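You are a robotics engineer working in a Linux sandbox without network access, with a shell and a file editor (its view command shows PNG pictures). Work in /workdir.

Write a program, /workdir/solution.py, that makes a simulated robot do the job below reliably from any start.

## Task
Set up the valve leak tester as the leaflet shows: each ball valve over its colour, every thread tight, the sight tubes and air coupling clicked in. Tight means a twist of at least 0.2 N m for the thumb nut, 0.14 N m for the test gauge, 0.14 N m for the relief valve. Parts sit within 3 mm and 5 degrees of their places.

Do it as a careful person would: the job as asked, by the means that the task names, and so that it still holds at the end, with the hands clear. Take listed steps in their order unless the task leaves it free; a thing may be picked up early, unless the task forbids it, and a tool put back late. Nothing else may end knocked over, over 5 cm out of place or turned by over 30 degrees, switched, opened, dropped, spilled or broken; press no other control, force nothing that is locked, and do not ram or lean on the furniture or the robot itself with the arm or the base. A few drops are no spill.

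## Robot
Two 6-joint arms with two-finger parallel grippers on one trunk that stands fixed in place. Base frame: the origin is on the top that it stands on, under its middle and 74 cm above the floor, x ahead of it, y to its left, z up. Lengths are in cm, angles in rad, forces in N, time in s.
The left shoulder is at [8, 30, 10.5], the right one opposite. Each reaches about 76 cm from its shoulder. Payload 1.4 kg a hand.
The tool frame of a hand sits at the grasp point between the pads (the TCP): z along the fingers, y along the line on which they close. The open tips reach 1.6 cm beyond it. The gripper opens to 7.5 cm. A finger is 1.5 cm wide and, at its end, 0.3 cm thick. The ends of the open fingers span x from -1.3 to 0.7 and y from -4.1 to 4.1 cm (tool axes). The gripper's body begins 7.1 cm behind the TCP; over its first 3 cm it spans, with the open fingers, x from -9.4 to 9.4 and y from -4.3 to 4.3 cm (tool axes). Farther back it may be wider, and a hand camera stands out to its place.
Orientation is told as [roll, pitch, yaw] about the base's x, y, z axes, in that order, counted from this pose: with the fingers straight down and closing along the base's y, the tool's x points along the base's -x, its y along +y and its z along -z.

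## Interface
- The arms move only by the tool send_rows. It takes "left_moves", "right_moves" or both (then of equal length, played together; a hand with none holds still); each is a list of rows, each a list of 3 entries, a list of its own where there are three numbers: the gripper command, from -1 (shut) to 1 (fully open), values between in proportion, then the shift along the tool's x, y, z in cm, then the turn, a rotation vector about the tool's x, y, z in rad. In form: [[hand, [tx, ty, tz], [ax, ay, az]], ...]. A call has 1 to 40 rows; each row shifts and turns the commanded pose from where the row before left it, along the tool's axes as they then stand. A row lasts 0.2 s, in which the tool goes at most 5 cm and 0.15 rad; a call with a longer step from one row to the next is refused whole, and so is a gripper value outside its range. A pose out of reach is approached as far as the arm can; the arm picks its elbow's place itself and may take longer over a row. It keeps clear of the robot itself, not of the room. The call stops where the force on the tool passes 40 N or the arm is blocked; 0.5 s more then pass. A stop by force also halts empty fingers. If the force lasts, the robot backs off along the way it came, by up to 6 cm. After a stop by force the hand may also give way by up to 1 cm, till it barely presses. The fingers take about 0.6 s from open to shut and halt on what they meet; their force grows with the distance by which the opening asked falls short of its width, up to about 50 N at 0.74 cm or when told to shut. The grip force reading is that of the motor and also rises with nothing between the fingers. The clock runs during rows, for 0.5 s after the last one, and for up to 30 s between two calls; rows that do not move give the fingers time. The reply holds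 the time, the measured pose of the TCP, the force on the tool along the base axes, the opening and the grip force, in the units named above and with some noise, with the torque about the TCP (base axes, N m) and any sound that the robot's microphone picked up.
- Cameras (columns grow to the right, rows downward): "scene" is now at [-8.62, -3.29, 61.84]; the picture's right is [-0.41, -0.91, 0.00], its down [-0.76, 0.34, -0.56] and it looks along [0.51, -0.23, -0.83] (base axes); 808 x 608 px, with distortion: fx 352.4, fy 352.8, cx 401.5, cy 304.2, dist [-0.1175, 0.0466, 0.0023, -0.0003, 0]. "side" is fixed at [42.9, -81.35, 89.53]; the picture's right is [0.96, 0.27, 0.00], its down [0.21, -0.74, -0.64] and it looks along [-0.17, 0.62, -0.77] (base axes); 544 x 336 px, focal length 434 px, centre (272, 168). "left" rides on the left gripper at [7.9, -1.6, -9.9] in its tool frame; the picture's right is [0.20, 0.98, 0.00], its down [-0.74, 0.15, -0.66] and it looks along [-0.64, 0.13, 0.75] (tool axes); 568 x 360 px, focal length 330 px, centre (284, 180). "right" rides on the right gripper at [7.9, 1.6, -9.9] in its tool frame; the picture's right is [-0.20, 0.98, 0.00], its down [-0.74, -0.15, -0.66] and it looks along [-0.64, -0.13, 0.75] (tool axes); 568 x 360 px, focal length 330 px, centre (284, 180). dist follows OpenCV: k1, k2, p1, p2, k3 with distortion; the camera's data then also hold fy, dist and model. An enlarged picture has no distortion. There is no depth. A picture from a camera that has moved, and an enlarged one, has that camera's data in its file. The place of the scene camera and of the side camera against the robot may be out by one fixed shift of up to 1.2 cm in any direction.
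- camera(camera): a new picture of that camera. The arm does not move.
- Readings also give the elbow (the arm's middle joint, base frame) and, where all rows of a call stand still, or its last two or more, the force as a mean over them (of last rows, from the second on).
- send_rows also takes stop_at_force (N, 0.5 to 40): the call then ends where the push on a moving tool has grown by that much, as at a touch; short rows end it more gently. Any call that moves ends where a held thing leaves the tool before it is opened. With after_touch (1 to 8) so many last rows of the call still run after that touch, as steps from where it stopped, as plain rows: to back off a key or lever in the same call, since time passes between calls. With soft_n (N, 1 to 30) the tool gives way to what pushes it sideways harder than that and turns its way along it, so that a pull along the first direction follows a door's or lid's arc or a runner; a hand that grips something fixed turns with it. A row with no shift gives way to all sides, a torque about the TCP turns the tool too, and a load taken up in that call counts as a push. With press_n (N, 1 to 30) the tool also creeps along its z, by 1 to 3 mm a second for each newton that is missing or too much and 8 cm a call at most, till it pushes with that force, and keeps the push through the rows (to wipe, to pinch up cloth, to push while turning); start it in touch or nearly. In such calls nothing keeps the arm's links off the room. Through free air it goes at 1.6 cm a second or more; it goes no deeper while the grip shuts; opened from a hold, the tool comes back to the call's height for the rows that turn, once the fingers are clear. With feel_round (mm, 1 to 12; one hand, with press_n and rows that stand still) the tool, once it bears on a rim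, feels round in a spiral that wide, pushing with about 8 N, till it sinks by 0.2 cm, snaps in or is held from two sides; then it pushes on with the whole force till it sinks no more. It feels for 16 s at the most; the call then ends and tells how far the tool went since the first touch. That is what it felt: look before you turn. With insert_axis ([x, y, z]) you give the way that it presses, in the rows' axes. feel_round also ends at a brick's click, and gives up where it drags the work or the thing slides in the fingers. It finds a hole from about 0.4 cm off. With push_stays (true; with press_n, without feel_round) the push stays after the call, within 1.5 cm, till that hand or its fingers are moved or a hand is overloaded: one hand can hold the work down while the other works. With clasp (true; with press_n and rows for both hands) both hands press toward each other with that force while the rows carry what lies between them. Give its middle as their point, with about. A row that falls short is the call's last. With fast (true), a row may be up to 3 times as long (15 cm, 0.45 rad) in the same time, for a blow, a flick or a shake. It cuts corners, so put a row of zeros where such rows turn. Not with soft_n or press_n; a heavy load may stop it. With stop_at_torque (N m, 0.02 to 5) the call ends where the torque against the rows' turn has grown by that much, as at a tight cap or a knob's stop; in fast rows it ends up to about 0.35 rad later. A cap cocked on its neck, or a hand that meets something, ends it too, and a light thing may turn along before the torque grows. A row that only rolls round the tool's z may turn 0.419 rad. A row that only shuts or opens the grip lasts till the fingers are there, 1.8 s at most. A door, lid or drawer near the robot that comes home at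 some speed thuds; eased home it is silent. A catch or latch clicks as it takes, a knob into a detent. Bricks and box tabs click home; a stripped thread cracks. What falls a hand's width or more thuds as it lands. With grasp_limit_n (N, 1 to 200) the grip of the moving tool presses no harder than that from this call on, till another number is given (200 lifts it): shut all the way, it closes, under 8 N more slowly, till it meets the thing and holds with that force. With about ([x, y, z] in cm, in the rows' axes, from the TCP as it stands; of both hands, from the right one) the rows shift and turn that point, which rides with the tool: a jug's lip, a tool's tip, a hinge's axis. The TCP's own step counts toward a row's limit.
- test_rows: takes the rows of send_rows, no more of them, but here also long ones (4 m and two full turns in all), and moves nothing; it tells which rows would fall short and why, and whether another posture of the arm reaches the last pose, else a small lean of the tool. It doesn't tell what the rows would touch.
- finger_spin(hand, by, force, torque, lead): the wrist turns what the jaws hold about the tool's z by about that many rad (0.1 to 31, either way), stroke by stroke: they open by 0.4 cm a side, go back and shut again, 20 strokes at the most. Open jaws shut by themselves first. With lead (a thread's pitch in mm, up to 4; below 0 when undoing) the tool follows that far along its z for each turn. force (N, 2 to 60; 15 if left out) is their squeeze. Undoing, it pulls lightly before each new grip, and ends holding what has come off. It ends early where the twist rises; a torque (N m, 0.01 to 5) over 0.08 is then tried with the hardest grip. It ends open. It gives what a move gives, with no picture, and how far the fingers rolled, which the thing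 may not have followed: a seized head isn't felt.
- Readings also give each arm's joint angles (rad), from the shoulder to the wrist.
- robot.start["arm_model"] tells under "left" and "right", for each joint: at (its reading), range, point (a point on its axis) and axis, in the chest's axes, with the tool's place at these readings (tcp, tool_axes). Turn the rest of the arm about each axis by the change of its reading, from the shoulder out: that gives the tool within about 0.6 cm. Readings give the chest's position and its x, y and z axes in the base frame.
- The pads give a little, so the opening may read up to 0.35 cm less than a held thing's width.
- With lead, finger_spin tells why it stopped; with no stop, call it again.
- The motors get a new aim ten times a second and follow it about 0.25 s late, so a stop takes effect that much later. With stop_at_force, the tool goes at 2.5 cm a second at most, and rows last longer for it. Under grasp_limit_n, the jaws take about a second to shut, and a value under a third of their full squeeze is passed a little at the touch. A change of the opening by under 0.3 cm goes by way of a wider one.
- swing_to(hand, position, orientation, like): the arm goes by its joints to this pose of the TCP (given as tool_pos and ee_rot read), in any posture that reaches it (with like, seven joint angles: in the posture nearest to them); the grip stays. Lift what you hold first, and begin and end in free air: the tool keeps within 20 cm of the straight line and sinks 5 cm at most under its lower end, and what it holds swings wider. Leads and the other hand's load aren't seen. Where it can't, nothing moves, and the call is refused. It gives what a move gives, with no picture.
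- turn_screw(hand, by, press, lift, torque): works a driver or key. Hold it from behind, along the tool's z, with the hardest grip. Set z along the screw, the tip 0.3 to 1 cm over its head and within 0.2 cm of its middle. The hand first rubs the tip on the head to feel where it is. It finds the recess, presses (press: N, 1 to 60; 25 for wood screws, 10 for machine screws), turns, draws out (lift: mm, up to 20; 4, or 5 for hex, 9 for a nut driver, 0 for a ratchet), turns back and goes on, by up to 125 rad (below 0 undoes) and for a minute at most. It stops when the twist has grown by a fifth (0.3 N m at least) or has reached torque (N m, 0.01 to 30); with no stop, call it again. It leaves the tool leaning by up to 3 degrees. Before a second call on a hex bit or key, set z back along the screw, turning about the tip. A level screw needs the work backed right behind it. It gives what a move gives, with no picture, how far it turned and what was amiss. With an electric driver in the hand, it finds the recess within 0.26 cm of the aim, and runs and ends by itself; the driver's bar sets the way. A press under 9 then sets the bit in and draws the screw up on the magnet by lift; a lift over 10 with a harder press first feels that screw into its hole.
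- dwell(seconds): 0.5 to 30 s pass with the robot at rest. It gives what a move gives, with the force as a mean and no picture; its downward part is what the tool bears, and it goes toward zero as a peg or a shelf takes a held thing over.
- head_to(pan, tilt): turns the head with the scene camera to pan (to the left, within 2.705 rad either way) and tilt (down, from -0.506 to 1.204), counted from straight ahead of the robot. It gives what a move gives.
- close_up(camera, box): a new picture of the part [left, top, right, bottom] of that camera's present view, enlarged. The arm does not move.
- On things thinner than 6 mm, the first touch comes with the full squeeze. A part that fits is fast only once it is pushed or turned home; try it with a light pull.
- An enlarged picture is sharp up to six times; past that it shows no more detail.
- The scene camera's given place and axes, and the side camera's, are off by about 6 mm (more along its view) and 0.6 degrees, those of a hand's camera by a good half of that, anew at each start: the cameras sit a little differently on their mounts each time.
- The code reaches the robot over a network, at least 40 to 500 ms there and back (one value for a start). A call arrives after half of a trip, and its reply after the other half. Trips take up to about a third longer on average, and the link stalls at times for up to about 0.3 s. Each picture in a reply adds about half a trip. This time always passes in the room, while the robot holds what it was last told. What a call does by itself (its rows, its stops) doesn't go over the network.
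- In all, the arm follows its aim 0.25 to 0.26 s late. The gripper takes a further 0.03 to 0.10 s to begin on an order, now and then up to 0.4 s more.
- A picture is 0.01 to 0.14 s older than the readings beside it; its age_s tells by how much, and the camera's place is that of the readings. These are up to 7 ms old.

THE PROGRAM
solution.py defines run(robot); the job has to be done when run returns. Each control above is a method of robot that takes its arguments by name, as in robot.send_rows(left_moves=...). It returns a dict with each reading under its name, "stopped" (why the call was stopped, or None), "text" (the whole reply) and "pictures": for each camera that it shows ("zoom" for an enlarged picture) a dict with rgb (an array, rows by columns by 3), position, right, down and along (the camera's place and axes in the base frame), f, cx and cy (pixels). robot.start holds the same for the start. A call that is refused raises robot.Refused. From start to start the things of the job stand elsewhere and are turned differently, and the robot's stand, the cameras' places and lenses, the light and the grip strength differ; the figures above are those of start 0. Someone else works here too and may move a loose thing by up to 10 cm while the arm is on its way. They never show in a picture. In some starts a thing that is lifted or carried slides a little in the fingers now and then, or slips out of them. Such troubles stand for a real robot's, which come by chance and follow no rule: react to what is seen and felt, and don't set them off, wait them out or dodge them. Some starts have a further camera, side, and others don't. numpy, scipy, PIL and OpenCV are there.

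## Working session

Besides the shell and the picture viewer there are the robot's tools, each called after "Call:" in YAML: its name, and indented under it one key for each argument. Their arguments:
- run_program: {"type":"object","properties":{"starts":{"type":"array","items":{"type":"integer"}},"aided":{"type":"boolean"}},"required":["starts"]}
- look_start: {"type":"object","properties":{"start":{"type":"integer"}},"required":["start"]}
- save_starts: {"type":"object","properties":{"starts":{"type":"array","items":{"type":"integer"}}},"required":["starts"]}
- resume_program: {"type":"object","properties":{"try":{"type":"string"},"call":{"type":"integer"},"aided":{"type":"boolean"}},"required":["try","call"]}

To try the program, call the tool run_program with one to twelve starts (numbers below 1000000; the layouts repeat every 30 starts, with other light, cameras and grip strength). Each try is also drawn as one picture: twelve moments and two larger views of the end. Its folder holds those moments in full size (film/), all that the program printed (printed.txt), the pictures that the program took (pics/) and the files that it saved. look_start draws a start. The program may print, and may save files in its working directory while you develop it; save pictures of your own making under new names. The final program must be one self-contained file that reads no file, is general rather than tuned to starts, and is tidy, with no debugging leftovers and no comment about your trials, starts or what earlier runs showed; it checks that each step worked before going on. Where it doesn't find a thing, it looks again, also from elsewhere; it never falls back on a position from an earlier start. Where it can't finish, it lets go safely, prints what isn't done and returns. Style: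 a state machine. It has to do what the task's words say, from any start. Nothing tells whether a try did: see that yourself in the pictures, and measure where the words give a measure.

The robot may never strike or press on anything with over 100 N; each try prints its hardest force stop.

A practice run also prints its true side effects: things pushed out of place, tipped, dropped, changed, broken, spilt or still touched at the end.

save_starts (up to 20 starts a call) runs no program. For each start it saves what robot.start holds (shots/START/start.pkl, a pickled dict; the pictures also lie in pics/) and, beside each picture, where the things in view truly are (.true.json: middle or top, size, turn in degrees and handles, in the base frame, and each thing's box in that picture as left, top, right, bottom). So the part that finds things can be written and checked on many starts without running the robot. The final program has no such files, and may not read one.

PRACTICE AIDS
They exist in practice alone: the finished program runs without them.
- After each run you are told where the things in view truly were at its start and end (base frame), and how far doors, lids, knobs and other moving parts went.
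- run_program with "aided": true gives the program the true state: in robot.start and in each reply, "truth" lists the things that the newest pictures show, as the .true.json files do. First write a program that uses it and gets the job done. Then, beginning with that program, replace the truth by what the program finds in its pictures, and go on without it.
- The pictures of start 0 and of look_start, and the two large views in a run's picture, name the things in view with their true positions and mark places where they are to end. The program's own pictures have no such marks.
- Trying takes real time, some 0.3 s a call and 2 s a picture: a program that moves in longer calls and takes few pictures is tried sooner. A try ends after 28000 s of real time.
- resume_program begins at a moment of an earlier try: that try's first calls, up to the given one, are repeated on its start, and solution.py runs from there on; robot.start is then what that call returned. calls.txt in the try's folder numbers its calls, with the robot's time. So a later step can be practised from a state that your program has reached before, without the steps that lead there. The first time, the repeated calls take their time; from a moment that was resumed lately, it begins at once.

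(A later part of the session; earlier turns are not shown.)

```bash
cd /workdir; cat src/g_job.py
```

```text
# ---------------------------------------------------------------- the bench

POCKETS = [(x, y) for x in (-4.6, 0, 4.6) for y in (-2.3, 2.3)]
AWAY = np.array([-200, 0, 0])
SQUARES = np.array([(x + .65, -2.83, -.9) for x in HOLES])


@dataclass(eq=False)
class Kind:
    """A kind of part and how it is handled; heights are counted from the shoulder on which it sits."""
    model: object
    colour: int
    width: float            # between the fingers
    tips: float             # height of the fingertips
    top: float
    lead_in: float          # height over its seat at which it first touches
    rest: float = 0.        # height over its seat at which it comes to rest, not yet screwed or clicked in
    squeeze: float = 30.
    spare: float = .7       # gap to each open finger
    weight: float = 0.
    pitch: float = 0.
    twist: float = 0.       # N m that count as tight
    clicks: bool = False
    leans: tuple = ()       # angles from upright at which it lies still on its side
    foot: tuple = ()        # width and fingertips' height of a second hold, near its lower end


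KINDS = {'valve': Kind(valve_shape, ANY_VALVE, 1.3, .55, 1.7, 1.7, leans=(1.08, 2.08), foot=(1.16, -1.6)),
         'plate': Kind(plate_shape, RED, 4.4, .15, 1.2, 3., squeeze=60, spare=.5, weight=2.8),
         'nut': Kind(nut_shape, BRASS, 2.75, .5, 1.5, 1.75, rest=.7, pitch=.125, twist=.2, leans=(1.57,)),
         'gauge': Kind(gauge_shape, BLACK, 4.2, 1.1, 2.8, 1.05, rest=.28, pitch=.09, twist=.14, leans=(.84, 1.57)),
         'relief valve': Kind(relief_shape, BRASS, 2.6, 1.3, 3.05, 1.05, rest=.28, pitch=.09, twist=.14, leans=(1.24, 1.57)),
         'coupling': Kind(coupling_shape, BLUE, 1.7, .7, 2.45, 1.1, rest=.75, clicks=True, leans=(1.57,)),
         'tube': Kind(tube_shape, BLUE, 2.05, 3.2, 5.3, 1.3, rest=.3, spare=.55, clicks=True, leans=(1.62,),
                      foot=(2.55, -.2))}


class Part(Node):
    """A thing that has to go to a seat on the manifold."""

    def __init__(self, world, name, parent, local):
        self.kind = KINDS[name]
        super().__init__(world, name, parent, local, SEATED, self.kind.model())
        self.votes = np.zeros(len(VALVE_COLOURS))
        self.fallen, self.lost_at = False, None

    @property
    def colour(self):
        return list(VALVE_COLOURS)[self.votes.argmax()] if self.name == 'valve' else self.kind.colour

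    def middle(self):
        return apply(self.pose(), self.shape.middle())

    def lose(self):
        """From now on it may lie anywhere near here, in any attitude."""
        if self.place()[0] > AWAY[0]:
            self.lost_at = self.place()
        self.fallen = True
        self.shape.spots[self.shape.spots[:, 6] == ANY_VALVE, 6] = self.colour
        self.put(None, frame(AWAY), FIXED)


class Room:
    """What the hand has to keep clear of, as things stand: points on all things, and the solids to lie on."""

    def __init__(self, bench, skip=None):
        things = [(node.shape, node.pose()) for node in bench.world.nodes
                  if node.shape and node.parent is not bench.arm.tool and node is not skip]
        self.points = np.vstack([apply(pose, shape.bumps) for shape, pose in things])
        self.planes = np.array([planes @ inverse(pose) for shape, pose in things for planes in shape.blocks])

    def ground_gap(self, points):
        gaps = np.einsum('spk,nk->nsp', self.planes[..., :3], points) + self.planes[..., 3]
        return np.minimum(gaps.max(2).min(1), points[:, 2])

    def ground_under(self, points):
        ground = points * [1, 1, 0]
        for height in np.arange(.25, 4.5, .5):
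            ground[self.ground_gap(points * [1, 1, 0] + height * UP) < 0, 2] = height + .25
        return ground


class Bench:
    """What is known of the things on the bench, and the means to look at them."""

    def __init__(self, robot):
        self.robot, self.world = robot, World()
        self.mats, self.scene_given = {}, None
        self.scene_camera = Node(self.world, 'scene camera', None, frame(), FIXED)
        self.manifold = Node(self.world, 'manifold', None, frame(AWAY + BLOCK_TOP * UP), FIXED, manifold_shape())
        self.plate = Part(self.world, 'plate', None, frame(AWAY + 1.2 * UP))
        self.nuts = [Part(self.world, 'nut', None, frame(AWAY)) for _ in STUDS]
        self.trays = [self.new_tray('valve tray', (6.8, 4.4, 2.3), POCKETS, ['valve'] * 6),
                      self.new_tray('tube tray', (6.8, 4.4, 1.6), POCKETS, ['tube'] * 6),
                      self.new_tray('fitting tray', (6.6, 1.7, 1.7), [(-5, 0), (0, 0), (5, 0)],
                                    ['relief valve', 'gauge', 'coupling'])]
        self.parts = [node for node in self.world.nodes if isinstance(node, Part)]
        self.strip = np.zeros((6, len(VALVE_COLOURS)))
        view = self.view_of('scene', robot.start['pictures']['scene'])
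        place = search(view, self.manifold, (30, 0), 55, .6, 36)[0][1][:3, 3]
        self.arm = Arm(robot, 'left' if place[1] > 0 else 'right', self.world)
        self.heading = self.arm.kinematics.bearing(place)
        self.middle = self.arm.kinematics.around(self.heading, 15, 0)
        self.cells = self.middle + np.mgrid[-65:66, -65:66, 0:1].reshape(3, -1).T
        self.scene_view, self.mat_maps = view, []
        self.walls = np.zeros((0, 3))

    def new_tray(self, name, size, pockets, parts):
        tray = Node(self.world, name, None, frame(AWAY + size[2] * UP), FIXED, tray_shape(*size, pockets))
        for pocket, part in zip(pockets, parts):
            Part(self.world, part, tray, frame([*pocket, 0]))
        return tray

    def view_of(self, camera, picture, whole=True):
        if whole and camera not in self.mats:
            colour = mat_colour(picture['rgb'])
            if colour is not None:
                self.mats[camera] = colour
        given = View.given_pose(picture)
        if camera == 'scene':
            if self.scene_given is None or np.abs(given - self.scene_given).max() > .02:
                self.scene_given = given
                self.scene_camera.put(None, given, (.8, .8, 1., .01, .01, .01))
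            eye = self.scene_camera
        else:
            self.arm.tool.set_joints(self.arm.kinematics.solve(given @ inverse(self.arm.given_mount)), self.arm.sides)
            eye = self.arm.camera
        return View(picture, self.mats.get(camera, self.mats['scene']), eye)

    def look(self, camera=None):
        camera = camera or self.arm.hand
        view = self.view_of(camera, self.robot.camera(camera=camera)['pictures'][camera])
        if camera == 'scene':
            self.note_cover(view)
        else:
            self.world.fit(view, list(self.arm.fingers.values()), .65)
        return view

    def look_closer(self, view, centre, size):
        """An enlarged picture of what lies within a size around a point."""
        camera = 'scene' if view.eye is self.scene_camera else self.arm.hand
        depth = apply(inverse(view.eye.pose()), centre)[2]
        half = np.minimum(view.size / view.size[0] * max(size * view.focal / depth, view.size[0] / 6), view.size) / 2
        middle = np.clip(view.project(centre), half, view.size - half)
        box = [int(value) for value in (*(middle - half), *(middle + half))]
        return self.view_of(camera, self.robot.close_up(camera=camera, box=box)['pictures']['zoom'], whole=False)

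    def shown(self, view, points):
        return view.contains(view.project(points)) & unhidden(self.world.screens(view.eye), view.eye.place(), points)

    def note_cover(self, view):
        self.mat_maps = self.mat_maps[-9:] + [(view.colours[MAT] > .3, self.world.screens(view.eye))]

    def cover(self):
        """In which cells the scene camera has seen the bare mat, and in which something else."""
        pixels = self.scene_view.project(self.cells)
        inside = np.flatnonzero(self.scene_view.contains(pixels))
        bare, covered = np.zeros((2, len(self.cells)), bool)
        for mat_map, screens in self.mat_maps:
            shown = inside[unhidden(screens, self.scene_camera.place(), self.cells[inside])]
            column, row = pixels[shown].round().astype(int).T
            bare[shown] |= mat_map[row, column]
            covered[shown] |= ~mat_map[row, column]
        return bare, covered

    def raise_walls(self):
        """Whatever covers the mat and is no known thing is taken to be a bin that grows taller towards its back."""
        known = [node for node in self.world.nodes if node.shape and node.name != 'forearm']
        bare, covered = self.cover()
        foreign = covered & ~bare & (norm(self.cells - self.arm.kinematics.base * [1, 1, 0]) > 14)
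        foreign &= unhidden([(node.shape, inverse(node.pose())) for node in known], self.scene_camera.place(), self.cells)
        grid = cv2.morphologyEx(foreign.reshape(131, 131).astype(np.uint8), cv2.MORPH_OPEN, np.ones((7, 7)))
        cells = self.cells[grid.ravel() > 0]
        cells = cells[(cells[:, :2].round() % 2 == 0).all(1)]
        before = cells[:, None] - np.arange(1, 9)[:, None] * self.manifold.pose()[:3, 1] - self.cells[0]
        rows, columns, _ = np.moveaxis(before.round().astype(int).clip(0, 130), 2, 0)
        tops = 7 + 1.5 * grid[rows, columns].cumprod(1).sum(1)
        self.walls = np.vstack([cells[tops >= height] + height * UP for height in (3, 7, 10, 13, 16, 19)])

    def clearings(self, count=3):
        """Places within easy reach where the mat is bare all round."""
        kinematics, points = self.arm.kinematics, Room(self).points[::5]
        space = cv2.distanceTransform(self.cover()[0].reshape(131, 131).astype(np.uint8), cv2.DIST_L2, 5).ravel()
        near = (space > 3) & (np.abs(norm((self.cells - kinematics.base)[:, :2]) - 30) < 10) & (norm(self.cells - self.middle) < 36)
        cells, places = self.cells[near], []
        space = np.minimum(space[near] + 2, norm(cells[:, None, :2] - points[:, :2]).min(1)).clip(None, 13)
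        while len(places) < count and space.max(initial=0) > 5:
            places.append(cells[(space - .03 * norm(cells - self.manifold.place())).argmax()])
            space = np.minimum(space, norm(cells - places[-1]) / 1.5)
        return places

    def fit(self, view, thing, least=.6, anew=False):
        """Fits a thing and what sits on it, and notes the colours that show."""
        match = self.world.fit(view, thing.family(), least, anew=anew)
        if match and thing is self.manifold:
            self.read_strip(view)
        for valve in thing.family() if match else ():
            if valve.name == 'valve':
                pixels = self.world.sights(view, [valve])[0].spot_pixels()[0]
                valve.votes += [view.colour_at(pixels, colour).sum() / 16 for colour in VALVE_COLOURS]
        return match

    def read_strip(self, view):
        pose, eye = self.manifold.pose(), view.eye.place()
        for square, votes in zip(SQUARES, self.strip):
            points = apply(pose, square + np.mgrid[-1:2, 0:1, -1:2].reshape(3, -1).T * .25)
            fineness = unit(points[4] - eye) @ pose[:3, 1] * view.focal / norm(points[4] - eye)
            pixels = view.project(points[self.shown(view, points)])
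            if fineness > 2.5 and len(pixels) > 5:
                votes += [min(fineness / 4, 1) * view.colour_at(pixels, colour).mean() for colour in VALVE_COLOURS]

    def take_best(self, view, thing, poses, doubt):
        """Puts a thing at the one of these first guesses from which it fits best."""
        matches = []
        for pose in poses:
            thing.put(None, pose, doubt)
            matches.append(self.world.fit(view, [thing], keep=False))
        thing.put(None, poses[np.argmax(matches)], doubt)

    def spot(self, view, thing):
        """Searches a view for a loose thing and confirms it by its edges."""
        before, small = thing.local, thing.name == 'nut'
        for member in thing.family():
            member.votes = np.zeros(len(VALVE_COLOURS))
        others = np.array([apply(part.pose(), 1.5 * UP) for part in self.parts if part not in thing.family()])
        thing.put(None, shifted(before, AWAY), FIXED)
        for score, pose in search(view, thing, self.middle, 55, .3 if small else .4, 1 if small else 72):
            ray = unit(apply(pose, 1.5 * UP) - view.eye.place())
            if score < .6 or small and norm(np.cross(others - view.eye.place(), ray)).min() < 2.2:
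                continue
            thing.put(None, pose, ROUGHLY_PLACED)
            if self.world.sights(view, [thing])[0].share < (.6 if thing is self.manifold else .8 if thing is self.plate else .4):
                continue
            size = 2.6 * norm(thing.shape.spots[:, :2]).max() + 7
            close = self.look_closer(view, pose[:3, 3], size) if view.eye is self.scene_camera else view
            if thing is self.manifold:
                self.take_best(close, thing, [pose, pose @ frame(axes=rot_z(PI))], ROUGHLY_PLACED)
            if thing is self.plate and self.world.fit(close, [thing], .5, keep=False):
                self.take_best(close, thing, [pose @ frame([3.6 * i, 0, 0]) for i in range(-2, 3)], ROUGHLY_PLACED)
            if self.fit(close, thing, .78 if thing is self.plate else .68, anew=True):
                if thing is not self.manifold:
                    thing.loosen((.3, .3, .5, .005, .005, 0))
                return True
        thing.put(None, before, ROUGHLY_PLACED)
        return False

    def clues(self, view, part, near, cell=.3, count=100):
        """Places where a patch of the part's colour shows that no other thing accounts for, the likeliest first."""
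        patches = view.colours[part.colour].copy()
        for other in self.parts:
            seen = apply(inverse(view.eye.pose()) @ other.pose(), other.shape.bumps)
            if other is not part and other.colour == part.colour and seen[:, 2].min() > 3:
                hull = cv2.convexHull(view.pixels(seen).astype(np.int32))
                cv2.polylines(cv2.fillConvexPoly(patches, hull, 0), [hull], True, 0, 5)
        cells = Room(self, part).ground_under(near + np.mgrid[-count:count, -count:count, 0:1].reshape(3, -1).T * cell) + UP
        pixels = view.project(cells).astype(np.float32)
        shown = cv2.remap(patches, *pixels.T.reshape(2, 2 * count, -1), cv2.INTER_LINEAR).ravel()
        shown[shown > 0] *= self.shown(view, cells[shown > 0])
        size = min(part.shape.radius(), 4) / cell
        fine, wide = (cv2.GaussianBlur(shown.reshape(2 * count, -1), (0, 0), share * size) for share in (.6, 1.8))
        strength = (fine - 1.5 * wide).clip(0)
        peaks = (strength == cv2.dilate(strength, np.ones((int(2 * size) + 1,) * 2))) & (strength > .025)
        places = cells[peaks.ravel()]
        places = places[np.argsort((12 + norm((places - near)[:, :2])) / np.sqrt(strength[peaks]))]
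        return [place for place in places if norm(self.walls[:, :2] - place[:2]).min(initial=9) > 1.5]

    def recognise(self, view, part, place, guesses=()):
        """Tries a fallen part in all attitudes at a place; returns the enlarged view, and matches with their poses."""
        long = part.name == 'plate'
        close = self.look_closer(view, place, 48 if long else 19)
        views = [close.shrunk(place, fineness) for fineness in ((5, 10, 20) if long else (9, 17, 30))]
        part.put(None, frame(AWAY), FIXED)
        for shrunk in views:
            self.blank_others(shrunk, part)
        reach, poses = 10 if long else 1.2 + .45 * np.ptp(part.shape.bumps[:, 2]), list(guesses)
        for ways, count in zip(attitudes(part), (2, 4, 10)):
            poses += likely_poses(views[0], part, place, reach, ways, count)
        found = [self.world.polished(views, part, pose) for pose in poses]
        part.put(None, frame(AWAY), FIXED)
        others = np.array([other.middle() for other in self.parts if other is not part and other.name != 'plate'])
        room = Room(self, part)

        def oddness(pose):
            hovering = abs(room.ground_gap(apply(pose, part.shape.bumps)).min())
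            return .008 * lean_of(pose) + np.clip(.04 * (hovering - .8), 0, .07)
        return views[-1], [(match - oddness(pose), pose) for match, pose in found
                           if long or norm(others - apply(pose, part.shape.middle())).min() > 1.4]

    def blank_others(self, view, part):
        """Takes a part's colour out of a view where other parts account for it."""
        others = [other for other in self.parts if other is not part and other.colour == part.colour]
        for sight in self.world.sights(view, others):
            radius = .3 * view.focal / norm(sight.thing.middle() - view.eye.place())
            for pixel in sight.spot_pixels()[0].round().astype(int):
                cv2.circle(view.colours[part.colour], pixel.tolist(), int(radius + .5), 0, -1)


# ---------------------------------------------------------------- ways and grips

YAWS = np.radians(np.arange(-180, 180, 10))
TILTS = (0, .15, -.15, .3, -.3, .45, -.45, .6, -.6, .75, .9)


@dataclass
class Grip:
    pose: np.ndarray        # the tool in the frame of the part
    width: float
    opening: float
    cost: float = 0.


def grip_on(part, tilt=0., offset=0., turn=0., hold=None):
    width, tips = hold or (part.kind.width, part.kind.tips)
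    axes = rot_z(turn) @ rot_y(-tilt) @ FINGERS_DOWN
    opening = width + 2 * part.kind.spare
    if part.fallen and part.name == 'valve' and not hold:
        tips += .2
    pads = np.array([offset, 0, tips + .5 * abs(np.sin(tilt)) + .5 * abs(np.cos(tilt))])
    if part.fallen and part.name != 'plate' and part.parent is None:
        opening = max(opening, 2 * part.shape.radius() + .75)
    return Grip(frame(pads - (FINGERTIP - .5) * axes[:, 2], axes), width, opening, 6 * abs(tilt) + offset ** 2)


class Planner:
    """Chooses poses that keep the wide gripper clear of the robot and of the things."""

    def __init__(self, bench):
        self.bench, self.arm, self.kinematics = bench, bench.arm, bench.arm.kinematics
        self.goal, self.shunned = frame(AWAY), []

    def ill_luck(self, pose):
        """A cost for going again where something has gone wrong in this step."""
        return 5 * sum(norm(pose[:2, 3] - other[:2, 3]) < 2.5 and norm(pose[:3, :3] - other[:3, :3]).max() < .45
                       for other in self.shunned)

    def wall_gap(self, pose, opening):
        walls = self.bench.walls[norm(self.bench.walls[:, :2] - pose[:2, 3]) < 20]
        return self.arm.body_gap(pose, opening, np.c_[walls, np.ones(len(walls))]) if len(walls) else 9.

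    def awkwardness(self, pose, opening, room):
        """A cost for standing here: high near the robot, near other things and near the joints' ends."""
        arm = self.arm
        margin = self.kinematics.margin(arm.tool.joints_for(pose, np.zeros(6))) if pose[2, 2] < -.4 else 0
        if margin < arm.JOINT_MARGIN + .01:
            return np.inf
        fingers, body = (room.ground_gap(apply(pose, corners)).min() for corners in arm.corners(opening))
        cost = 10 * max(.2 - margin, 0) + 4 * max(2.5 - arm.robot_gap(pose, opening), 0) ** 2
        cost += 40 * max(.15 - fingers, 0) + 20 * max(1.3 - body, 0) ** 2 + 2 * max(1.5 - self.wall_gap(pose, opening), 0)
        points = room.points[norm(room.points[:, :2] - pose[:2, 3]) < 18]
        if len(points):
            cost += 20 * max(.6 - arm.finger_gap(pose, opening, points), 0)
            cost += 8 * max(1.5 - arm.body_gap(pose, opening, np.c_[points, np.zeros(len(points))]), 0) ** 2
        return cost

    def stances(self, part, pose):
        """The poses that are the same to a part as this one, with their costs, the cheapest first."""
        if part.name == 'plate':
            return [(0, pose)]
        turned = [(yaw, tipped_to(pose[:3, 2]) @ rot_z(self.kinematics.bearing(pose[:3, 3]) + yaw)) for yaw in YAWS]
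        return sorted(((.4 * abs(yaw) + 30 * axes[2, 1] ** 2, frame(pose[:3, 3], axes))
                       for yaw, axes in turned if abs(axes[2, 1]) < .45), key=lambda option: option[0])

    def best_stance(self, part, stances, grip, room):
        """The least cost of holding a part in one of these stances and of rising from there, and that stance."""
        best, rise = (np.inf, None), max(part.kind.top - part.kind.tips, part.kind.lead_in) + .6
        for cost, stance in stances:
            if cost < best[0]:
                cost += self.awkwardness(stance @ grip.pose, grip.opening, room) + self.ill_luck(stance @ grip.pose)
            if cost < best[0]:
                risen = self.awkwardness(shifted(stance @ grip.pose, rise * UP), grip.opening, room)
                cost += .5 * risen if risen < np.inf else 30
            if cost < best[0]:
                best = (cost, stance)
        return best

    def grips(self, part):
        """The ways to hold a part; a fallen one may need any in which the fingers miss its wider portions."""
        if part.name == 'plate':
            return [grip_on(part, *way) for way in product(TILTS, (0, -1, 1, -2, 2), (0, PI))]
        if not part.fallen:
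            return [grip_on(part, tilt) for tilt in TILTS]
        bumps = part.shape.bumps
        grips = [grip_on(part, tilt, hold=hold) for tilt, hold in product(np.arange(-31, 32) * .1, {None, part.kind.foot or None})]
        return [grip for grip in grips if self.arm.finger_gap(
            grip.pose, grip.width, np.vstack([bumps[np.abs(bumps[:, 1]) > grip.width / 2 + .1], AWAY])) > .1]

    def rests(self, part, most_lean):
        """Poses in which a part can be stood or laid on the mat."""
        leans = [lean for lean in part.kind.leans if lean < most_lean]
        ways = [np.eye(3)] + [rot_z(yaw) @ rot_y(lean) for yaw in YAWS[::4] for lean in leans]
        return [frame(place - (part.shape.bumps @ axes[2]).min() * UP, axes)
                for place in self.bench.clearings() for axes in ways]

    def best_way(self, part, seat):
        """The grip, the stance for taking the part, and a pose to lay it down in first if no one grip will do."""
        room, grips = Room(self.bench, part), self.grips(part)
        stations = [part.pose(), seat]
        if part.fallen and part.kind.leans:
            stations += self.rests(part, lean_of(part.pose()) + .2)
        stances = [self.stances(part, station) for station in stations]
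        costs = np.array([[self.best_stance(part, some, grip, room)[0] for grip in grips] for some in stances])
        costs[1] += [grip.cost for grip in grips]
        costs[2:] += [.1 * grip.cost + 2 for grip in grips]
        moves = (costs[:, None] + costs).min(2)
        onward = np.where(np.arange(len(stations)) == 1, 0, np.inf)
        for _ in range(2):
            onward[2:] = (moves + onward).min(1)[2:]
        goal = (moves[0] + onward).argmin()
        if (moves[0] + onward)[goal] > (90 if part.fallen else 1000):
            raise Setback(f'the {part.name} is out of reach')
        grip = grips[(costs[0] + costs[goal]).argmin()]
        return grip, self.best_stance(part, stances[0], grip, room)[1], stations[goal] if goal > 1 else None

    def round_part(self, part, yaw):
        """The tool's pose for turning an upright part, at a yaw from the outward direction."""
        place = part.place() + .1 * UP
        return frame(place, rot_z(self.kinematics.bearing(place) + yaw)) @ grip_on(part).pose

    def stroke(self, part):
        """The first and the last yaw of the longest free clockwise turn round a part."""
        yaws, room = np.linspace(1.9, -1.9, 39), Room(self.bench, part)
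        costs = np.array([self.awkwardness(self.round_part(part, yaw), grip_on(part).opening, room) for yaw in yaws])
        for allowed, least in ((2, 11), (5, 11), (9, 11), (14, 9), (25, 8)):
            runs = np.flatnonzero(np.diff(np.r_[0, costs < allowed, 0])).reshape(-1, 2)
            first, last = max(runs, key=np.diff, default=(0, 0))
            if last - first >= least:
                return yaws[first], yaws[last - 1]
        raise Setback(f'there is no room to turn the {part.name}')

    def vantage(self, points, facing, yaw, width, heights, screens):
        """A pose, with about this yaw, from which the hand's camera sees most of these points well."""
        arm, kinematics, options = self.arm, self.kinematics, []
        bearings = kinematics.bearing(points.mean(0)) + np.linspace(-1.4, 1.4, 15)
        for bearing, distance, height, turn in product(bearings, range(12, 48, 5), heights, YAWS[8:29:2]):
            pose = kinematics.pose(kinematics.around(bearing, distance, height), turn)
            camera = pose @ arm.camera.local
            seen, rays = apply(inverse(camera), points), camera[:3, 3] - points
            inside = (np.abs(seen[:, 0]) < .78 * seen[:, 2]) & (np.abs(seen[:, 1] + .08 * seen[:, 2]) < .4 * seen[:, 2])
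            worth = inside * np.sqrt((16 * rays @ facing / norm(rays) ** 2).clip(0, 1))
            options.append((20 * (1 - worth.mean()) + 2 * abs(turn - yaw), pose, worth))
        room, best = Room(self.bench), (np.inf, None)
        for cost, pose, worth in sorted(options, key=lambda option: option[0]):
            if cost < best[0]:
                own = [(Balls(arm.balls(pose)[0]), frame())]
                own += [(finger.shape, inverse(pose @ frame([0, side * width / 2, 0]))) for side, finger in arm.fingers.items()]
                cost += 20 * (worth * ~unhidden(own + screens, apply(pose, arm.camera.local[:3, 3]), points)).mean()
            if cost < best[0]:
                cost += 3 * self.awkwardness(pose, width, room) + self.ill_luck(pose)
                best = min(best, (cost, pose), key=lambda option: option[0])
        if best[0] == np.inf:
            raise Setback('there is no place to look from')
        return best[1]

    def travel(self, pose, width=None, speed=1.):
        """Up, across at a height that clears everything on the way, and down."""
        arm, kinematics, self.goal = self.arm, self.kinematics, pose
        start, carried = arm.planned, [node for node in self.bench.parts if node.parent is arm.tool]
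        ends = [(kinematics.bearing(end[:3, 3]), kinematics.distance(end[:3, 3])) for end in (start, pose)]
        track = np.array([kinematics.around(*polar, 0) for polar in np.linspace(*ends, 40)])
        points = Room(self.bench).points
        aside = norm(points[:, None, :2] - track[:, :2]).min(1)
        hull = np.vstack([*arm.corners(arm.read('opening'))] + [apply(part.local, part.shape.bumps) for part in carried])
        hull = np.vstack([hull @ between(start, pose, share)[:3, :3].T for share in (0, .5, 1)])
        for berth in (4.7, .7) if carried else (4.7,):
            under = np.where(aside < norm(hull[:, :2])[:, None] + berth, points[:, 2], 2).max(1)
            height = (under + 1.2 - hull[:, 2]).max() + sum(.1 * part.shape.radius() for part in carried)
            if kinematics.distance(pose[:3, 3]) > 20 or arm.reaches(shifted(pose, max(height - pose[2, 3], 0) * UP)):
                break
        if start[2, 3] < height - .3:
            arm.plan_line(shifted(start, (height - start[2, 3]) * UP), speed, lean=True)
        if width is not None and width < arm.width - 1:
            arm.go()
            arm.set_width(width)
        arm.width = arm.width if width is None else width
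        over = arm.leaned(shifted(pose, max(height - pose[2, 3], 0) * UP))
        arm.plan(self.way_across(arm.planned, over), speed)
        if over[2, 3] > pose[2, 3] + .01:
            arm.plan([arm.leaned(between(shifted(pose, (over[2, 3] - pose[2, 3]) * UP), pose, share))
                      for share in (.25, .5, .75)] + [pose], .7 * speed)
        arm.go()

    def way_across(self, start, end):
        """Poses on a curve round the arm's base, bulging out or in where the hand would near the robot or a bin."""
        arm, kinematics, plate = self.arm, self.kinematics, self.bench.plate
        first, last = kinematics.solve(start), kinematics.solve(end)
        count = int(np.abs(last - first).max() / .12) + 2
        opening = max(arm.width, arm.read('opening'))

        def gaps(pose):
            own, wall = arm.robot_gap(pose, opening), self.wall_gap(pose, opening)
            if plate.parent is arm.tool:
                rim = apply(pose @ plate.local, plate.shape.bumps[:58])
                own = min(own, norm(rim[:, :2] - kinematics.base[:2]).min() - 5.5, norm(rim[:, :2]).min() - 6)
                wall = min(wall, norm(rim[::4, None] - self.bench.walls).min(initial=9) - 1.5)
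            return np.array([own, wall])
        wanted = np.minimum(gaps(start), gaps(end)).clip(None, 2.)
        ways = []
        for bulge in (0, -3, 3, -6, 6, -9, 9, -12):
            poses = []
            for share in np.arange(1, count) / count:
                pose = kinematics.forward(first + share * (last - first))
                pose[2, 3] = start[2, 3] + share * (end[2, 3] - start[2, 3])
                outward = rot_z(kinematics.bearing(pose[:3, 3]))[:, 0]
                poses.append(shifted(pose, bulge * min(4 * share, 4 - 4 * share, 1) * outward))
            try:
                poses = [arm.leaned(pose) for pose in poses]
            except Setback:
                continue
            ways.append((max(((wanted - gaps(pose)) * [1, .6]).max() for pose in poses), poses))
            if ways[-1][0] < .3:
                break
        if not ways:
            raise Setback('there is no way across')
        return min(ways, key=lambda way: way[0])[1] + [end]
```

```bash
cd /workdir; cat src/h_job.py
```

```text
# ---------------------------------------------------------------- the job

PLATE_TOP = FLANGE + PLATE_THICKNESS
WASHER = .09


class Seat:
    """A place on the manifold and the part that goes there."""

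    def __init__(self, label, name, *place):
        self.label, self.name, self.local = label, name, frame(np.add(place, (0, .03, 0)))
        self.part = None


class Job:
    """The state machine.  Each state does one thing, checks it and returns the next state."""
    SETBACKS_PER_STEP = 12

    def __init__(self, robot):
        self.bench = Bench(robot)
        self.robot, self.arm, self.world = robot, self.bench.arm, self.bench.world
        self.planner = Planner(self.bench)
        self.valve_seats = [Seat(f'ball valve {i + 1}', 'valve', x, 0, 0) for i, x in enumerate(HOLES)]
        left, right = (Seat(f'thumb nut {i + 1}', 'nut', x, 0, PLATE_TOP) for i, x in enumerate(STUDS))
        gauge, relief = (Seat(name, name, *PORTS[name], WASHER) for name in ('gauge', 'relief valve'))
        clicked = [Seat('air coupling', 'coupling', *PORTS['coupling'], 0)]
        clicked += [Seat(f'sight tube {i + 1}', 'tube', x, 0, PLATE_TOP) for i, x in enumerate(HOLES)]
        self.outer_seats = [left, right, gauge, relief, *clicked]
        # The plate rocks on the valves, so both nuts come down on it before either is tightened.
        self.steps = [(self.survey, None), (self.calibrate, None), (self.find_the_rest, None), (self.read_colours, None),
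                      *[(self.place, seat) for seat in self.valve_seats],
                      (self.place, Seat('clamp plate', 'plate', 0, 0, FLANGE)),
                      *[(state, seat) for seat in (left, right) for state in (self.place, self.run_down)],
                      (self.tighten, right), (self.tighten, left),
                      *[(state, seat) for seat in (gauge, relief) for state in (self.place, self.run_down, self.tighten)],
                      *[(self.place, seat) for seat in clicked],
                      (self.park, None), (self.inspect, None)]
        self.unseen = [self.bench.manifold, self.bench.plate, *self.bench.trays, *self.bench.nuts]
        self.grip = self.stance = self.rest = None
        self.setbacks, self.catches, self.idle_twists = 0, [], []

    @property
    def step(self):
        return self.steps[0][0]

    @property
    def seat(self):
        return self.steps[0][1]

    @property
    def part(self):
        return self.seat and self.seat.part

    def run(self):
        state = self.step
        while state:
            if self.setbacks >= self.SETBACKS_PER_STEP:
                self.give_up()
                break
            try:
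                state = state()
            except (Setback, self.robot.Refused) as trouble:
                print(f'Setback: {trouble}.')
                self.setbacks += 1
                state = self.recover
        for state, seat in self.steps:
            print('Not done:', state.__name__.replace('_', ' '), seat.label if seat else '')
        if not self.steps:
            print('The leak tester is set up.')

    def next_step(self):
        self.steps.pop(0)
        self.setbacks, self.planner.shunned = 0, []
        return self.step if self.steps else None

    # ------------------------------------------------------------ looking

    def lookouts(self):
        """Places round the arm's base from which the hand sees the bench and leaves it free to the scene camera."""
        kinematics, room = self.arm.kinematics, Room(self.bench)
        poses = [kinematics.pose(kinematics.around(self.bench.heading + turn * kinematics.side, 22, 15))
                 for turn in (1, -1, 0, 1.6, -1.6, .5, -.5)]
        return [pose for pose in poses if self.planner.awkwardness(pose, self.arm.width, room) < 4]

    def tour(self):
        """Pauses where the arm stands, and then at one lookout after the other."""
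        yield
        for pose in self.lookouts():
            self.planner.travel(pose)
            yield

    def look_from(self, yaw, points, facing=UP, width=FULL_OPENING, heights=(10.5, 14.5), screens=()):
        self.planner.travel(self.planner.vantage(points, facing, yaw, width, heights, list(screens)), width)
        return self.bench.look()

    def look_round(self, yaw, place, radius, heights=(10.5, 14.5)):
        """A picture of the surroundings of a place, from where other things hide little of them."""
        others = [(node.shape, inverse(node.pose())) for node in self.world.nodes
                  if node.shape and node.name not in ('finger', 'forearm', 'upper arm') and node is not self.part]
        points = place + np.vstack([ring(share * radius, 0, count=8)[0] for share in (.3, 1)])
        view = self.look_from(yaw, points, heights=heights, screens=others)
        self.bench.fit(view, self.bench.manifold)
        return view

    def see_manifold(self, yaw, points, facing=UP, width=FULL_OPENING):
        bench, pose = self.bench, self.bench.manifold.pose()
        view = self.look_from(yaw, apply(pose, points), pose[:3, :3] @ facing, width)
        return bench.fit(view, bench.manifold, .65) or bench.spot(view, bench.manifold)

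    def still_there(self):
        """Looks whether the loose part stands where it was, and refines its place."""
        owner = self.part.parent or self.part
        owner.loosen((.15, .15, .12, .003, .003, .01))
        view, least = self.bench.look(), .48 if self.part.fallen else .62
        return self.bench.fit(view, owner, least) and self.world.rate(view, [self.part])[0] > least - .12

    def look_at_held(self):
        """Measures how the part sits in the fingers, where it may have slid, and where its seat is."""
        view, part = self.bench.look(), self.part
        if not self.holding():
            raise Setback(f'the {part.name} has slipped out of the fingers')
        long = part.name == 'plate'
        part.loosen((.03, .01, .03, .005, .01, .003 * long))
        steady, covariance = self.world.fit(view, [part], .4, keep=False), self.world.covariance.copy()
        part.loosen((.5, .02, .5, .02, .2, .02 * long))
        if self.world.fit(view, [part], keep=False) < max(steady + .06, .66):
            self.world.covariance = covariance
        self.world.fit(view, [part])
        self.bench.fit(view, self.bench.manifold)

    def seated_height(self, view=None):
        """Measures how high the part stands over its seat; endless if it is not seen upright there."""
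        view, part = view or self.bench.look(), self.part
        self.bench.fit(view, self.bench.manifold) or self.world.fit(view, [part])
        offset = part.local[:3, 3] - self.seat.local[:3, 3]
        if self.world.rate(view, [part])[0] < .5 or norm(offset[:2]) > .25 or lean_of(part.local) > .07:
            return np.inf
        return offset[2]

    def sits_well(self, view=None):
        """Looks afresh whether the part has come to rest on its seat."""
        part = self.part
        rest = part.kind.rest if part.kind.pitch and self.step in (self.place, self.run_down) else 0
        height = rest if self.step == self.place else np.clip(part.local[2, 3] - self.seat.local[2, 3], 0, rest)
        part.put(self.bench.manifold, shifted(self.seat.local, height * UP), (.1, .1, .15, .02, .02, 0))
        return self.seated_height(view) < rest + .25

    # ------------------------------------------------------------ small moves

    def seat_pose(self):
        return self.bench.manifold.pose() @ self.seat.local

    def tool_over_seat(self, height):
        """The tool's pose that stands the held part upright at a height over its seat."""
        return shifted(self.seat_pose() @ self.stance, self.sidestep() + height * UP) @ inverse(self.part.local)

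    def sidestep(self):
        """Where the hole most likely is, from where it seems to be, given the spots at which the part has caught."""
        spots = np.mgrid[-10:11, -10:11, 0:1].reshape(3, -1).T * .04
        chance = np.exp(-(norm(spots) / .21) ** 2)
        for spot in self.catches[-10:]:
            chance *= 1 - (.5 if self.part.kind.weight else .8) * np.exp(-(norm(spots - spot) / .23) ** 2)
        return spots[chance.argmax()]

    def tool_over_part(self, gap):
        """The tool's pose above its grip, with the fingertips higher than the part by a gap."""
        pose = self.part.pose() @ self.grip.pose
        top = apply(self.part.pose(), self.part.shape.bumps)[:, 2].max()
        tips = apply(pose, self.arm.corners(self.grip.opening)[0])[:, 2].min()
        return self.arm.leaned(shifted(pose, (top + gap - tips) * UP))

    def height(self):
        return (self.part.place() - self.seat_pose()[:3, 3])[2]

    def bring_to(self, height, free=False):
        self.arm.plan_line(self.tool_over_seat(height), .3)
        self.arm.go(free)

    def rise(self, by):
        self.arm.plan_line(shifted(self.arm.pose(), by * UP), .6, lean=True)
        self.arm.go()

    def holding(self):
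        return self.arm.width == 0 and -.45 < self.arm.read('opening') - self.grip.width < .25

    def grasp(self, squeeze):
        self.arm.set_width(0, grasp_limit_n=squeeze)
        if not self.holding():
            raise Setback(f'the fingers missed the {self.part.name}')

    def held_stance(self, pose):
        """The cost and the stance in which the part, as it sits in the fingers, is best brought to a pose."""
        grip = Grip(inverse(self.part.local), self.grip.width, self.grip.opening)
        return self.planner.best_stance(self.part, self.planner.stances(self.part, pose), grip, Room(self.bench))

    def reach_round(self, yaw):
        """Brings the open fingers down round the seated part."""
        arm, part = self.arm, self.part
        self.grip, above = grip_on(part), (part.kind.top - part.kind.tips + .8) * UP
        self.planner.travel(arm.leaned(shifted(self.planner.round_part(part, yaw), above)), self.grip.opening)
        if self.seated_height() == np.inf:
            raise Setback(f'the {part.name} is not seen on its seat')
        arm.settle(arm.leaned(shifted(self.planner.round_part(part, yaw), above)), .4)
        arm.plan_line(self.planner.round_part(part, yaw), .5, lean=True)
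        arm.go()

    def turn(self, start, end):
        yaws = np.linspace(start, end, int(abs(end - start) / .1) + 2)[1:]
        self.arm.plan([self.planner.round_part(self.part, yaw) for yaw in yaws])
        self.arm.go(free=self.arm.width > 0)
        return self.arm.read('moment')[2]

    def stop_and_feel(self):
        self.arm.rows, self.arm.aim_known = [], False
        self.arm.take(self.robot.dwell(seconds=1))

    # ------------------------------------------------------------ states: getting to know the bench

    def survey(self):
        bench = self.bench
        for _ in self.tour():
            view = bench.look('scene')
            self.unseen = [thing for thing in self.unseen if not bench.spot(view, thing)]
            if bench.manifold not in self.unseen:
                bench.raise_walls()
                return self.next_step
        raise Setback('the manifold is not to be seen')

    def calibrate(self):
        """Looks at the manifold from three postures, which shows the errors of the arm's readings."""
        points = self.bench.manifold.shape.spots[:, :3]
        views = ((0, points, 7.5), (1.4, points[points[:, 0] < 3], 4.5), (-1.4, points[points[:, 0] > -3], 2.))
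        if sum(bool(self.see_manifold(yaw, some, UP, width)) for yaw, some, width in views) < 2:
            raise Setback('the hand camera does not see the manifold')
        return self.next_step

    def find_the_rest(self):
        if not self.spot_unseen():
            raise Setback(f'the {self.unseen[0].name} is not to be seen')
        self.bench.raise_walls()
        return self.next_step

    def spot_unseen(self):
        for _ in self.tour():
            for camera in (self.arm.hand, 'scene') if self.unseen else ():
                view = self.bench.look(camera)
                self.unseen = [thing for thing in self.unseen if not self.bench.spot(view, thing)]
            if not self.unseen:
                return True
        return False

    def read_colours(self):
        for yaw in (0, 1.5, -1.5, .7, -.7):
            unread = SQUARES[self.bench.strip.max(1) < .7]
            if len(unread):
                self.see_manifold(yaw, unread[:1] if self.setbacks else unread, np.array([0, -1., 0]))
        if (self.bench.strip.max(1) < .4).sum() > 1:
            raise Setback('the colours on the manifold cannot be read')
        return self.next_step

    # ------------------------------------------------------------ states: a part from its place to its seat

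    def choose(self):
        """The loose part for this seat: one that has fallen, the valve of its colour, else the nearest."""
        if self.part and self.part.fallen:
            return self.part
        loose = [part for part in self.bench.parts if part.name == self.seat.name and part.parent is not self.bench.manifold]
        loose.sort(key=lambda part: norm(part.place() - self.seat_pose()[:3, 3]))
        if self.seat.name != 'valve':
            return loose[0]
        squares = self.bench.strip[self.valve_seats.index(self.seat):] + .02
        valves = np.array([valve.votes for valve in loose]) + .02
        alike = (squares / squares.sum(1, keepdims=True)) @ (valves / valves.sum(1, keepdims=True)).T
        return loose[linear_sum_assignment(alike.round(1), maximize=True)[1][0]]

    def place(self):
        """Chooses a part and takes the open hand over it."""
        self.seat.part = part = self.choose()
        if part.name == 'plate' and part.pose()[:3, 0] @ self.seat_pose()[:3, 0] < 0:
            part.local = part.local @ frame(axes=rot_z(PI))
        self.grip, stance, self.rest = self.planner.best_way(part, self.seat_pose())
        part.local = part.local @ inverse(part.pose()) @ stance
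        self.planner.travel(self.tool_over_part(.8), self.grip.opening)
        if not self.still_there():
            return self.look_for
        return self.pick_up if self.choose().colour == part.colour else self.place

    def pick_up(self):
        arm, part, kind = self.arm, self.part, self.part.kind
        arm.settle(self.tool_over_part(.5), .6)
        arm.plan_line(self.tool_over_part(.5), .5)
        arm.plan_line(part.pose() @ self.grip.pose, .5)
        arm.go()
        self.still_there()
        arm.settle(part.pose() @ self.grip.pose, .2)
        self.grasp(kind.squeeze)
        local = inverse(arm.pose()) @ part.pose()
        if part.fallen:
            local[:3, :3] = self.grip.pose[:3, :3].T
        local[1, 3] = 0
        part.put(arm.tool, local, (.1, .03, .08, .015, .03 + .04 * part.fallen, .015 * (part.name == 'plate' or part.fallen)))
        arm.load_point, arm.sounds, self.catches = local[:3, 3], '', []
        arm.plan_load(-kind.weight, 2)
        self.rise(min(kind.lead_in, 1.7) + .8)
        self.look_at_held()
        return self.carry if self.rest is None else self.lay_down

    def carry(self):
        kind = self.part.kind
        cost, stance = self.held_stance(self.seat_pose())
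        if cost > 60 and kind.leans:
            self.rest = None
            return self.lay_down
        if cost == np.inf:
            raise Setback(f'the {self.part.name} sits askew in the fingers')
        self.stance = inverse(self.seat_pose()) @ stance
        self.planner.travel(self.arm.leaned(self.tool_over_seat(kind.lead_in + 1.2)), speed=.6 if kind.weight else 1)
        self.look_at_held()
        return self.align

    def align(self):
        kind = self.part.kind
        self.bring_to(kind.lead_in + .4, free=not self.catches)
        self.look_at_held()
        self.arm.settle(self.tool_over_seat(kind.lead_in + .2), .12, self.part.local[:3, 3])
        return self.insert

    def insert(self):
        """Lowers the part by short steps, so that the soft arm pushes only gently where it catches."""
        kind = self.part.kind
        self.arm.sounds = ''
        while self.height() > kind.rest + .15:
            before = self.height()
            self.bring_to(max(before - .65, kind.rest - .2))
            if kind.weight:
                self.look_at_held()
            stalled, askew = self.height() > before - .12, lean_of(self.part.pose()) > (.04 if kind.weight else .12)
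            if askew or stalled and self.height() > min(kind.rest + .35, kind.lead_in - .45):
                self.catches.append((self.part.place() - self.seat_pose()[:3, 3]) * [1, 1, 0])
                if len(self.catches) % 6 == 0:
                    raise Setback(f'the {self.part.name} does not go in')
                return self.align
            if stalled:
                break
        return self.click if kind.clicks else self.let_go

    def click(self):
        """Pushes harder step by step until the catch is heard."""
        for force in (4, 9, 14, 19, 24):
            if self.arm.last_heard() != 'snap':
                self.arm.plan_load(force, 1)
                self.bring_to(max(self.height() - .25, -.1))
        if self.arm.last_heard() != 'snap':
            raise Setback(f'the {self.part.name} has not clicked in')
        self.arm.plan_load(2, 2)
        self.bring_to(self.height())
        return self.let_go

    def let_go(self):
        arm, part, kind = self.arm, self.part, self.part.kind
        if kind.weight:
            arm.plan_load(0, 3)
            arm.go(free=False)
        arm.set_width(self.grip.opening)
        arm.load = 0
        if kind.clicks and arm.last_heard() == 'pop':
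            return self.click_again
        part.put(self.bench.manifold, self.seat.local, SEATED)
        self.rise(kind.top - kind.tips + 1)
        if not self.sits_well() or arm.last_heard() == 'pop':
            raise Setback(f'the {part.name} is not seen to sit well')
        return self.next_step

    def click_again(self):
        """The catch has let go as the fingers opened: takes the part where it stands and turns it a little."""
        self.setbacks += .5
        self.grasp(self.part.kind.squeeze)
        turned = [(0, self.seat_pose() @ self.stance @ frame(axes=rot_z(turn))) for turn in (.2, -.2)]
        cost, stance = self.planner.best_stance(self.part, turned, self.grip, Room(self.bench))
        if cost < 20:
            self.stance = inverse(self.seat_pose()) @ stance
        return self.click

    # ------------------------------------------------------------ states: threads

    def run_down(self):
        """Spins the part down its thread, stroke by stroke, until it all but touches."""
        arm, part, kind = self.arm, self.part, self.part.kind
        first, last = self.planner.stroke(part)
        self.reach_round(first)
        expected = np.inf
        for _ in range(int(2 * kind.rest / kind.pitch * 2 * PI / (first - last)) + 3):
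            height = self.seated_height()
            if height == np.inf:
                raise Setback(f'the {part.name} is not seen on its seat')
            angle = min((height - .02) / kind.pitch * 2 * PI, first - last)
            if angle < .6 or expected < height < .1:
                return self.next_step
            expected = height - .4 * angle / (2 * PI) * kind.pitch
            self.grasp(14)
            self.idle_twists.append(self.turn(first, first - angle))
            arm.set_width(self.grip.opening)
            part.local[2, 3] -= angle / (2 * PI) * kind.pitch
            part.loosen((0, 0, .03, 0, 0, 0))
            self.turn(first - angle, first)
        raise Setback(f'the {part.name} does not take its thread')

    def tighten(self):
        """Turns on in small steps until the twist, beyond the joints' friction, is twice what is asked."""
        arm, kind = self.arm, self.part.kind
        friction = np.median(self.idle_twists)
        first, last = self.planner.stroke(self.part)
        self.reach_round(first)
        for _ in range(int(16 / (first - last)) + 1):
            self.grasp(200)
            yaw, twist = first, .1
            while yaw > last and twist < 2 * kind.twist:
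                step = min(.07 if twist > .06 else .25, yaw - last + .01)
                twist, yaw = self.turn(yaw, yaw - step) - friction, yaw - step
            arm.set_width(self.grip.opening)
            if twist >= 2 * kind.twist:
                break
            self.turn(yaw, first)
        self.rise(kind.top - kind.tips + 1)
        self.part.loosen((0, 0, .1, 0, 0, 0))
        if self.seated_height() > .15 or twist < 2 * kind.twist:
            raise Setback(f'the {self.part.name} does not come tight')
        return self.next_step

    # ------------------------------------------------------------ states: when something has gone wrong

    def recover(self):
        """Gets the hand clear and decides where to take the step up again."""
        arm, part = self.arm, self.part
        self.planner.shunned.append(self.planner.goal)
        self.planner.goal = frame(AWAY)
        self.stop_and_feel()
        if not part:
            return self.step
        if part.parent is arm.tool and self.holding():
            arm.load = -part.kind.weight
            self.rise(np.clip(part.kind.lead_in + 1.2 - self.height(), .5, 4))
            self.look_at_held()
            return self.lay_down if self.rest is not None or part.kind.leans and self.setbacks % 3 == 0 else self.carry
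        if part.parent is arm.tool:
            part.lose()
        arm.load = 0
        if self.grip and arm.width < self.grip.opening:
            arm.set_width(self.grip.opening)
        if arm.pose()[2, 3] < 13:
            self.rise(3)
        if part.parent is self.bench.manifold:
            return self.verify
        if part.fallen:
            part.lose()
        return self.search if part.fallen else self.place

    def verify(self):
        """Looks from other sides whether a part sits on its seat; if not, it has to be fitted anew."""
        part = self.part
        for yaw in (1.2, -1.2, 0) if self.arm.last_heard() != 'pop' else ():
            if self.sits_well(self.look_round(yaw, part.middle() + part.kind.top / 2 * UP, min(part.shape.radius() + 1, 9))):
                return self.next_step if self.step in (self.place, self.verify) else self.step
        order = [self.place, self.run_down, self.tighten, self.verify] if part.kind.pitch else [self.place, self.verify]
        self.steps[:0] = [(state, self.seat) for state in order[:order.index(self.step)]]
        part.lose()
        return self.search

    def look_for(self):
        """A loose thing is not where it was: someone has moved it, or it has been knocked out of its place."""
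        self.setbacks += 1
        self.unseen = [self.part.parent or self.part]
        if not self.part.fallen and self.setbacks < 4 and self.spot_unseen():
            return self.place
        self.part.lose()
        return self.search

    def search(self):
        """Looks for a lost part round where it was last known, and then from all the lookouts."""
        bench, part = self.bench, self.part
        near = Room(bench).ground_under(part.lost_at[None])[0] + UP

        def views():
            for yaw in np.roll((1.2, -1.2, 0), self.setbacks):
                yield self.look_round(yaw, near, 8, heights=(14.5,))
                yield bench.look('scene')
            for _ in self.tour():
                yield bench.look()
                yield bench.look('scene')
        for view in views():
            if view.eye is bench.scene_camera:
                bench.fit(view, bench.manifold)
            for place in bench.clues(view, part, near)[:2]:
                match, pose = max(bench.recognise(view, part, place)[1], key=lambda pair: pair[0], default=(0, None))
                if match > .56:
                    part.put(None, pose, FALLEN)
                    return self.study
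        raise Setback(f'the {part.name} is not to be found')

    def study(self):
        """Looks at a fallen part from side after side until the pictures agree on how it lies."""
        part, sightings, guesses = self.part, [], [self.part.pose()]

        def support(pose):
            return np.mean([max([match for match, other in found if alike(part, pose, other)] + [.5]) for found in sightings])
        for count, yaw in enumerate((1.2, -1.2, .2, -1.8, 1.8), 1):
            middle = part.middle()
            view = self.look_round(yaw, middle, min(part.shape.radius() + 2, 9))
            close, found = self.bench.recognise(view, part, middle, guesses)
            sightings.append(found)
            poses = sorted((pose for some in sightings[::-1] for _, pose in some), key=support, reverse=True)
            guesses = [poses[0], next((pose for pose in poses if not alike(part, pose, poses[0])), poses[0])]
            match, pose = self.world.polished([close], part, guesses[0])
            part.put(None, pose if match > .57 else guesses[0], (3, 3, 3, .06, .06, .06))
            lead = support(guesses[0]) - support(guesses[1])
            if count > 1 and min(match, support(guesses[0])) > .57 and lead > .012 * (5 - count) - .001:
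                self.world.accept(self.world.refine(close, [part]))
                return self.place
            if count > 1 and support(guesses[0]) < .54:
                break
        raise Setback(f'it is not clear how the {part.name} lies')

    def lay_down(self):
        """Puts the part down on the mat, so that it can be gripped anew."""
        arm, part = self.arm, self.part
        self.setbacks += 1
        options = [(*self.held_stance(rest), 4 * lean_of(rest))
                   for rest in (self.planner.rests(part, PI) if self.rest is None else [self.rest])]
        cost, stance, _ = min(options, key=lambda option: option[0] + option[2], default=(np.inf, None, 0))
        self.rest = None
        if cost == np.inf:
            raise Setback(f'there is no place to lay the {part.name} down')
        self.planner.travel(arm.leaned(shifted(stance, 1.5 * UP) @ inverse(part.local)))
        self.look_at_held()
        for height in np.arange(.5, -1, -.25):
            arm.plan_line(shifted(stance, height * UP) @ inverse(part.local), .3)
            arm.go(free=False)
            if height < .1 and part.place()[2] > stance[2, 3] + height + .12:
                break
        arm.set_width(max(self.grip.opening, 2 * part.shape.radius() + .75))
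        part.fallen = True
        part.put(None, stance, FALLEN)
        self.rise(np.ptp(part.shape.bumps @ stance[2, :3]) + 1)
        return self.study

    def give_up(self):
        """Puts down what the hand holds and takes it clear, as far as that can be done."""
        for move in (self.stop_and_feel, self.put_away, lambda: self.arm.set_width(max(self.arm.width, 5.5)),
                     lambda: self.rise(5), self.withdraw):
            try:
                move()
            except (Setback, self.robot.Refused) as trouble:
                print(f'Setback: {trouble}.')

    def put_away(self):
        """Sets a held part down on the mat or, failing that, on what lies under it."""
        part = self.part
        if part and part.parent is self.arm.tool and self.holding():
            if part.kind.leans:
                self.lay_down()
            else:
                points = apply(part.pose(), part.shape.bumps)
                self.rise(-(points - Room(self.bench).ground_under(points))[:, 2].min())

    # ------------------------------------------------------------ states: the end

    def withdraw(self):
        poses = self.lookouts()
        if poses:
            self.planner.travel(poses[0])
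        else:
            self.rise(6)

    def park(self):
        self.withdraw()
        return self.next_step

    def inspect(self):
        """Looks the finished tester over; a part that does not seem to be in its seat is looked into."""
        bench = self.bench
        view = bench.look_closer(bench.look('scene'), apply(bench.manifold.pose(), [0, 2, 2]), 50)
        if bench.fit(view, bench.manifold):
            ratings = [(self.world.rate(view, [seat.part]), seat) for seat in self.outer_seats]
            doubtful = [(self.verify, seat) for (edges, _, count), seat in ratings if count > 40 and edges < .45]
            self.steps += doubtful + [(self.park, None)] * bool(doubtful)
        return self.next_step


def run(robot):
    Job(robot).run()
```

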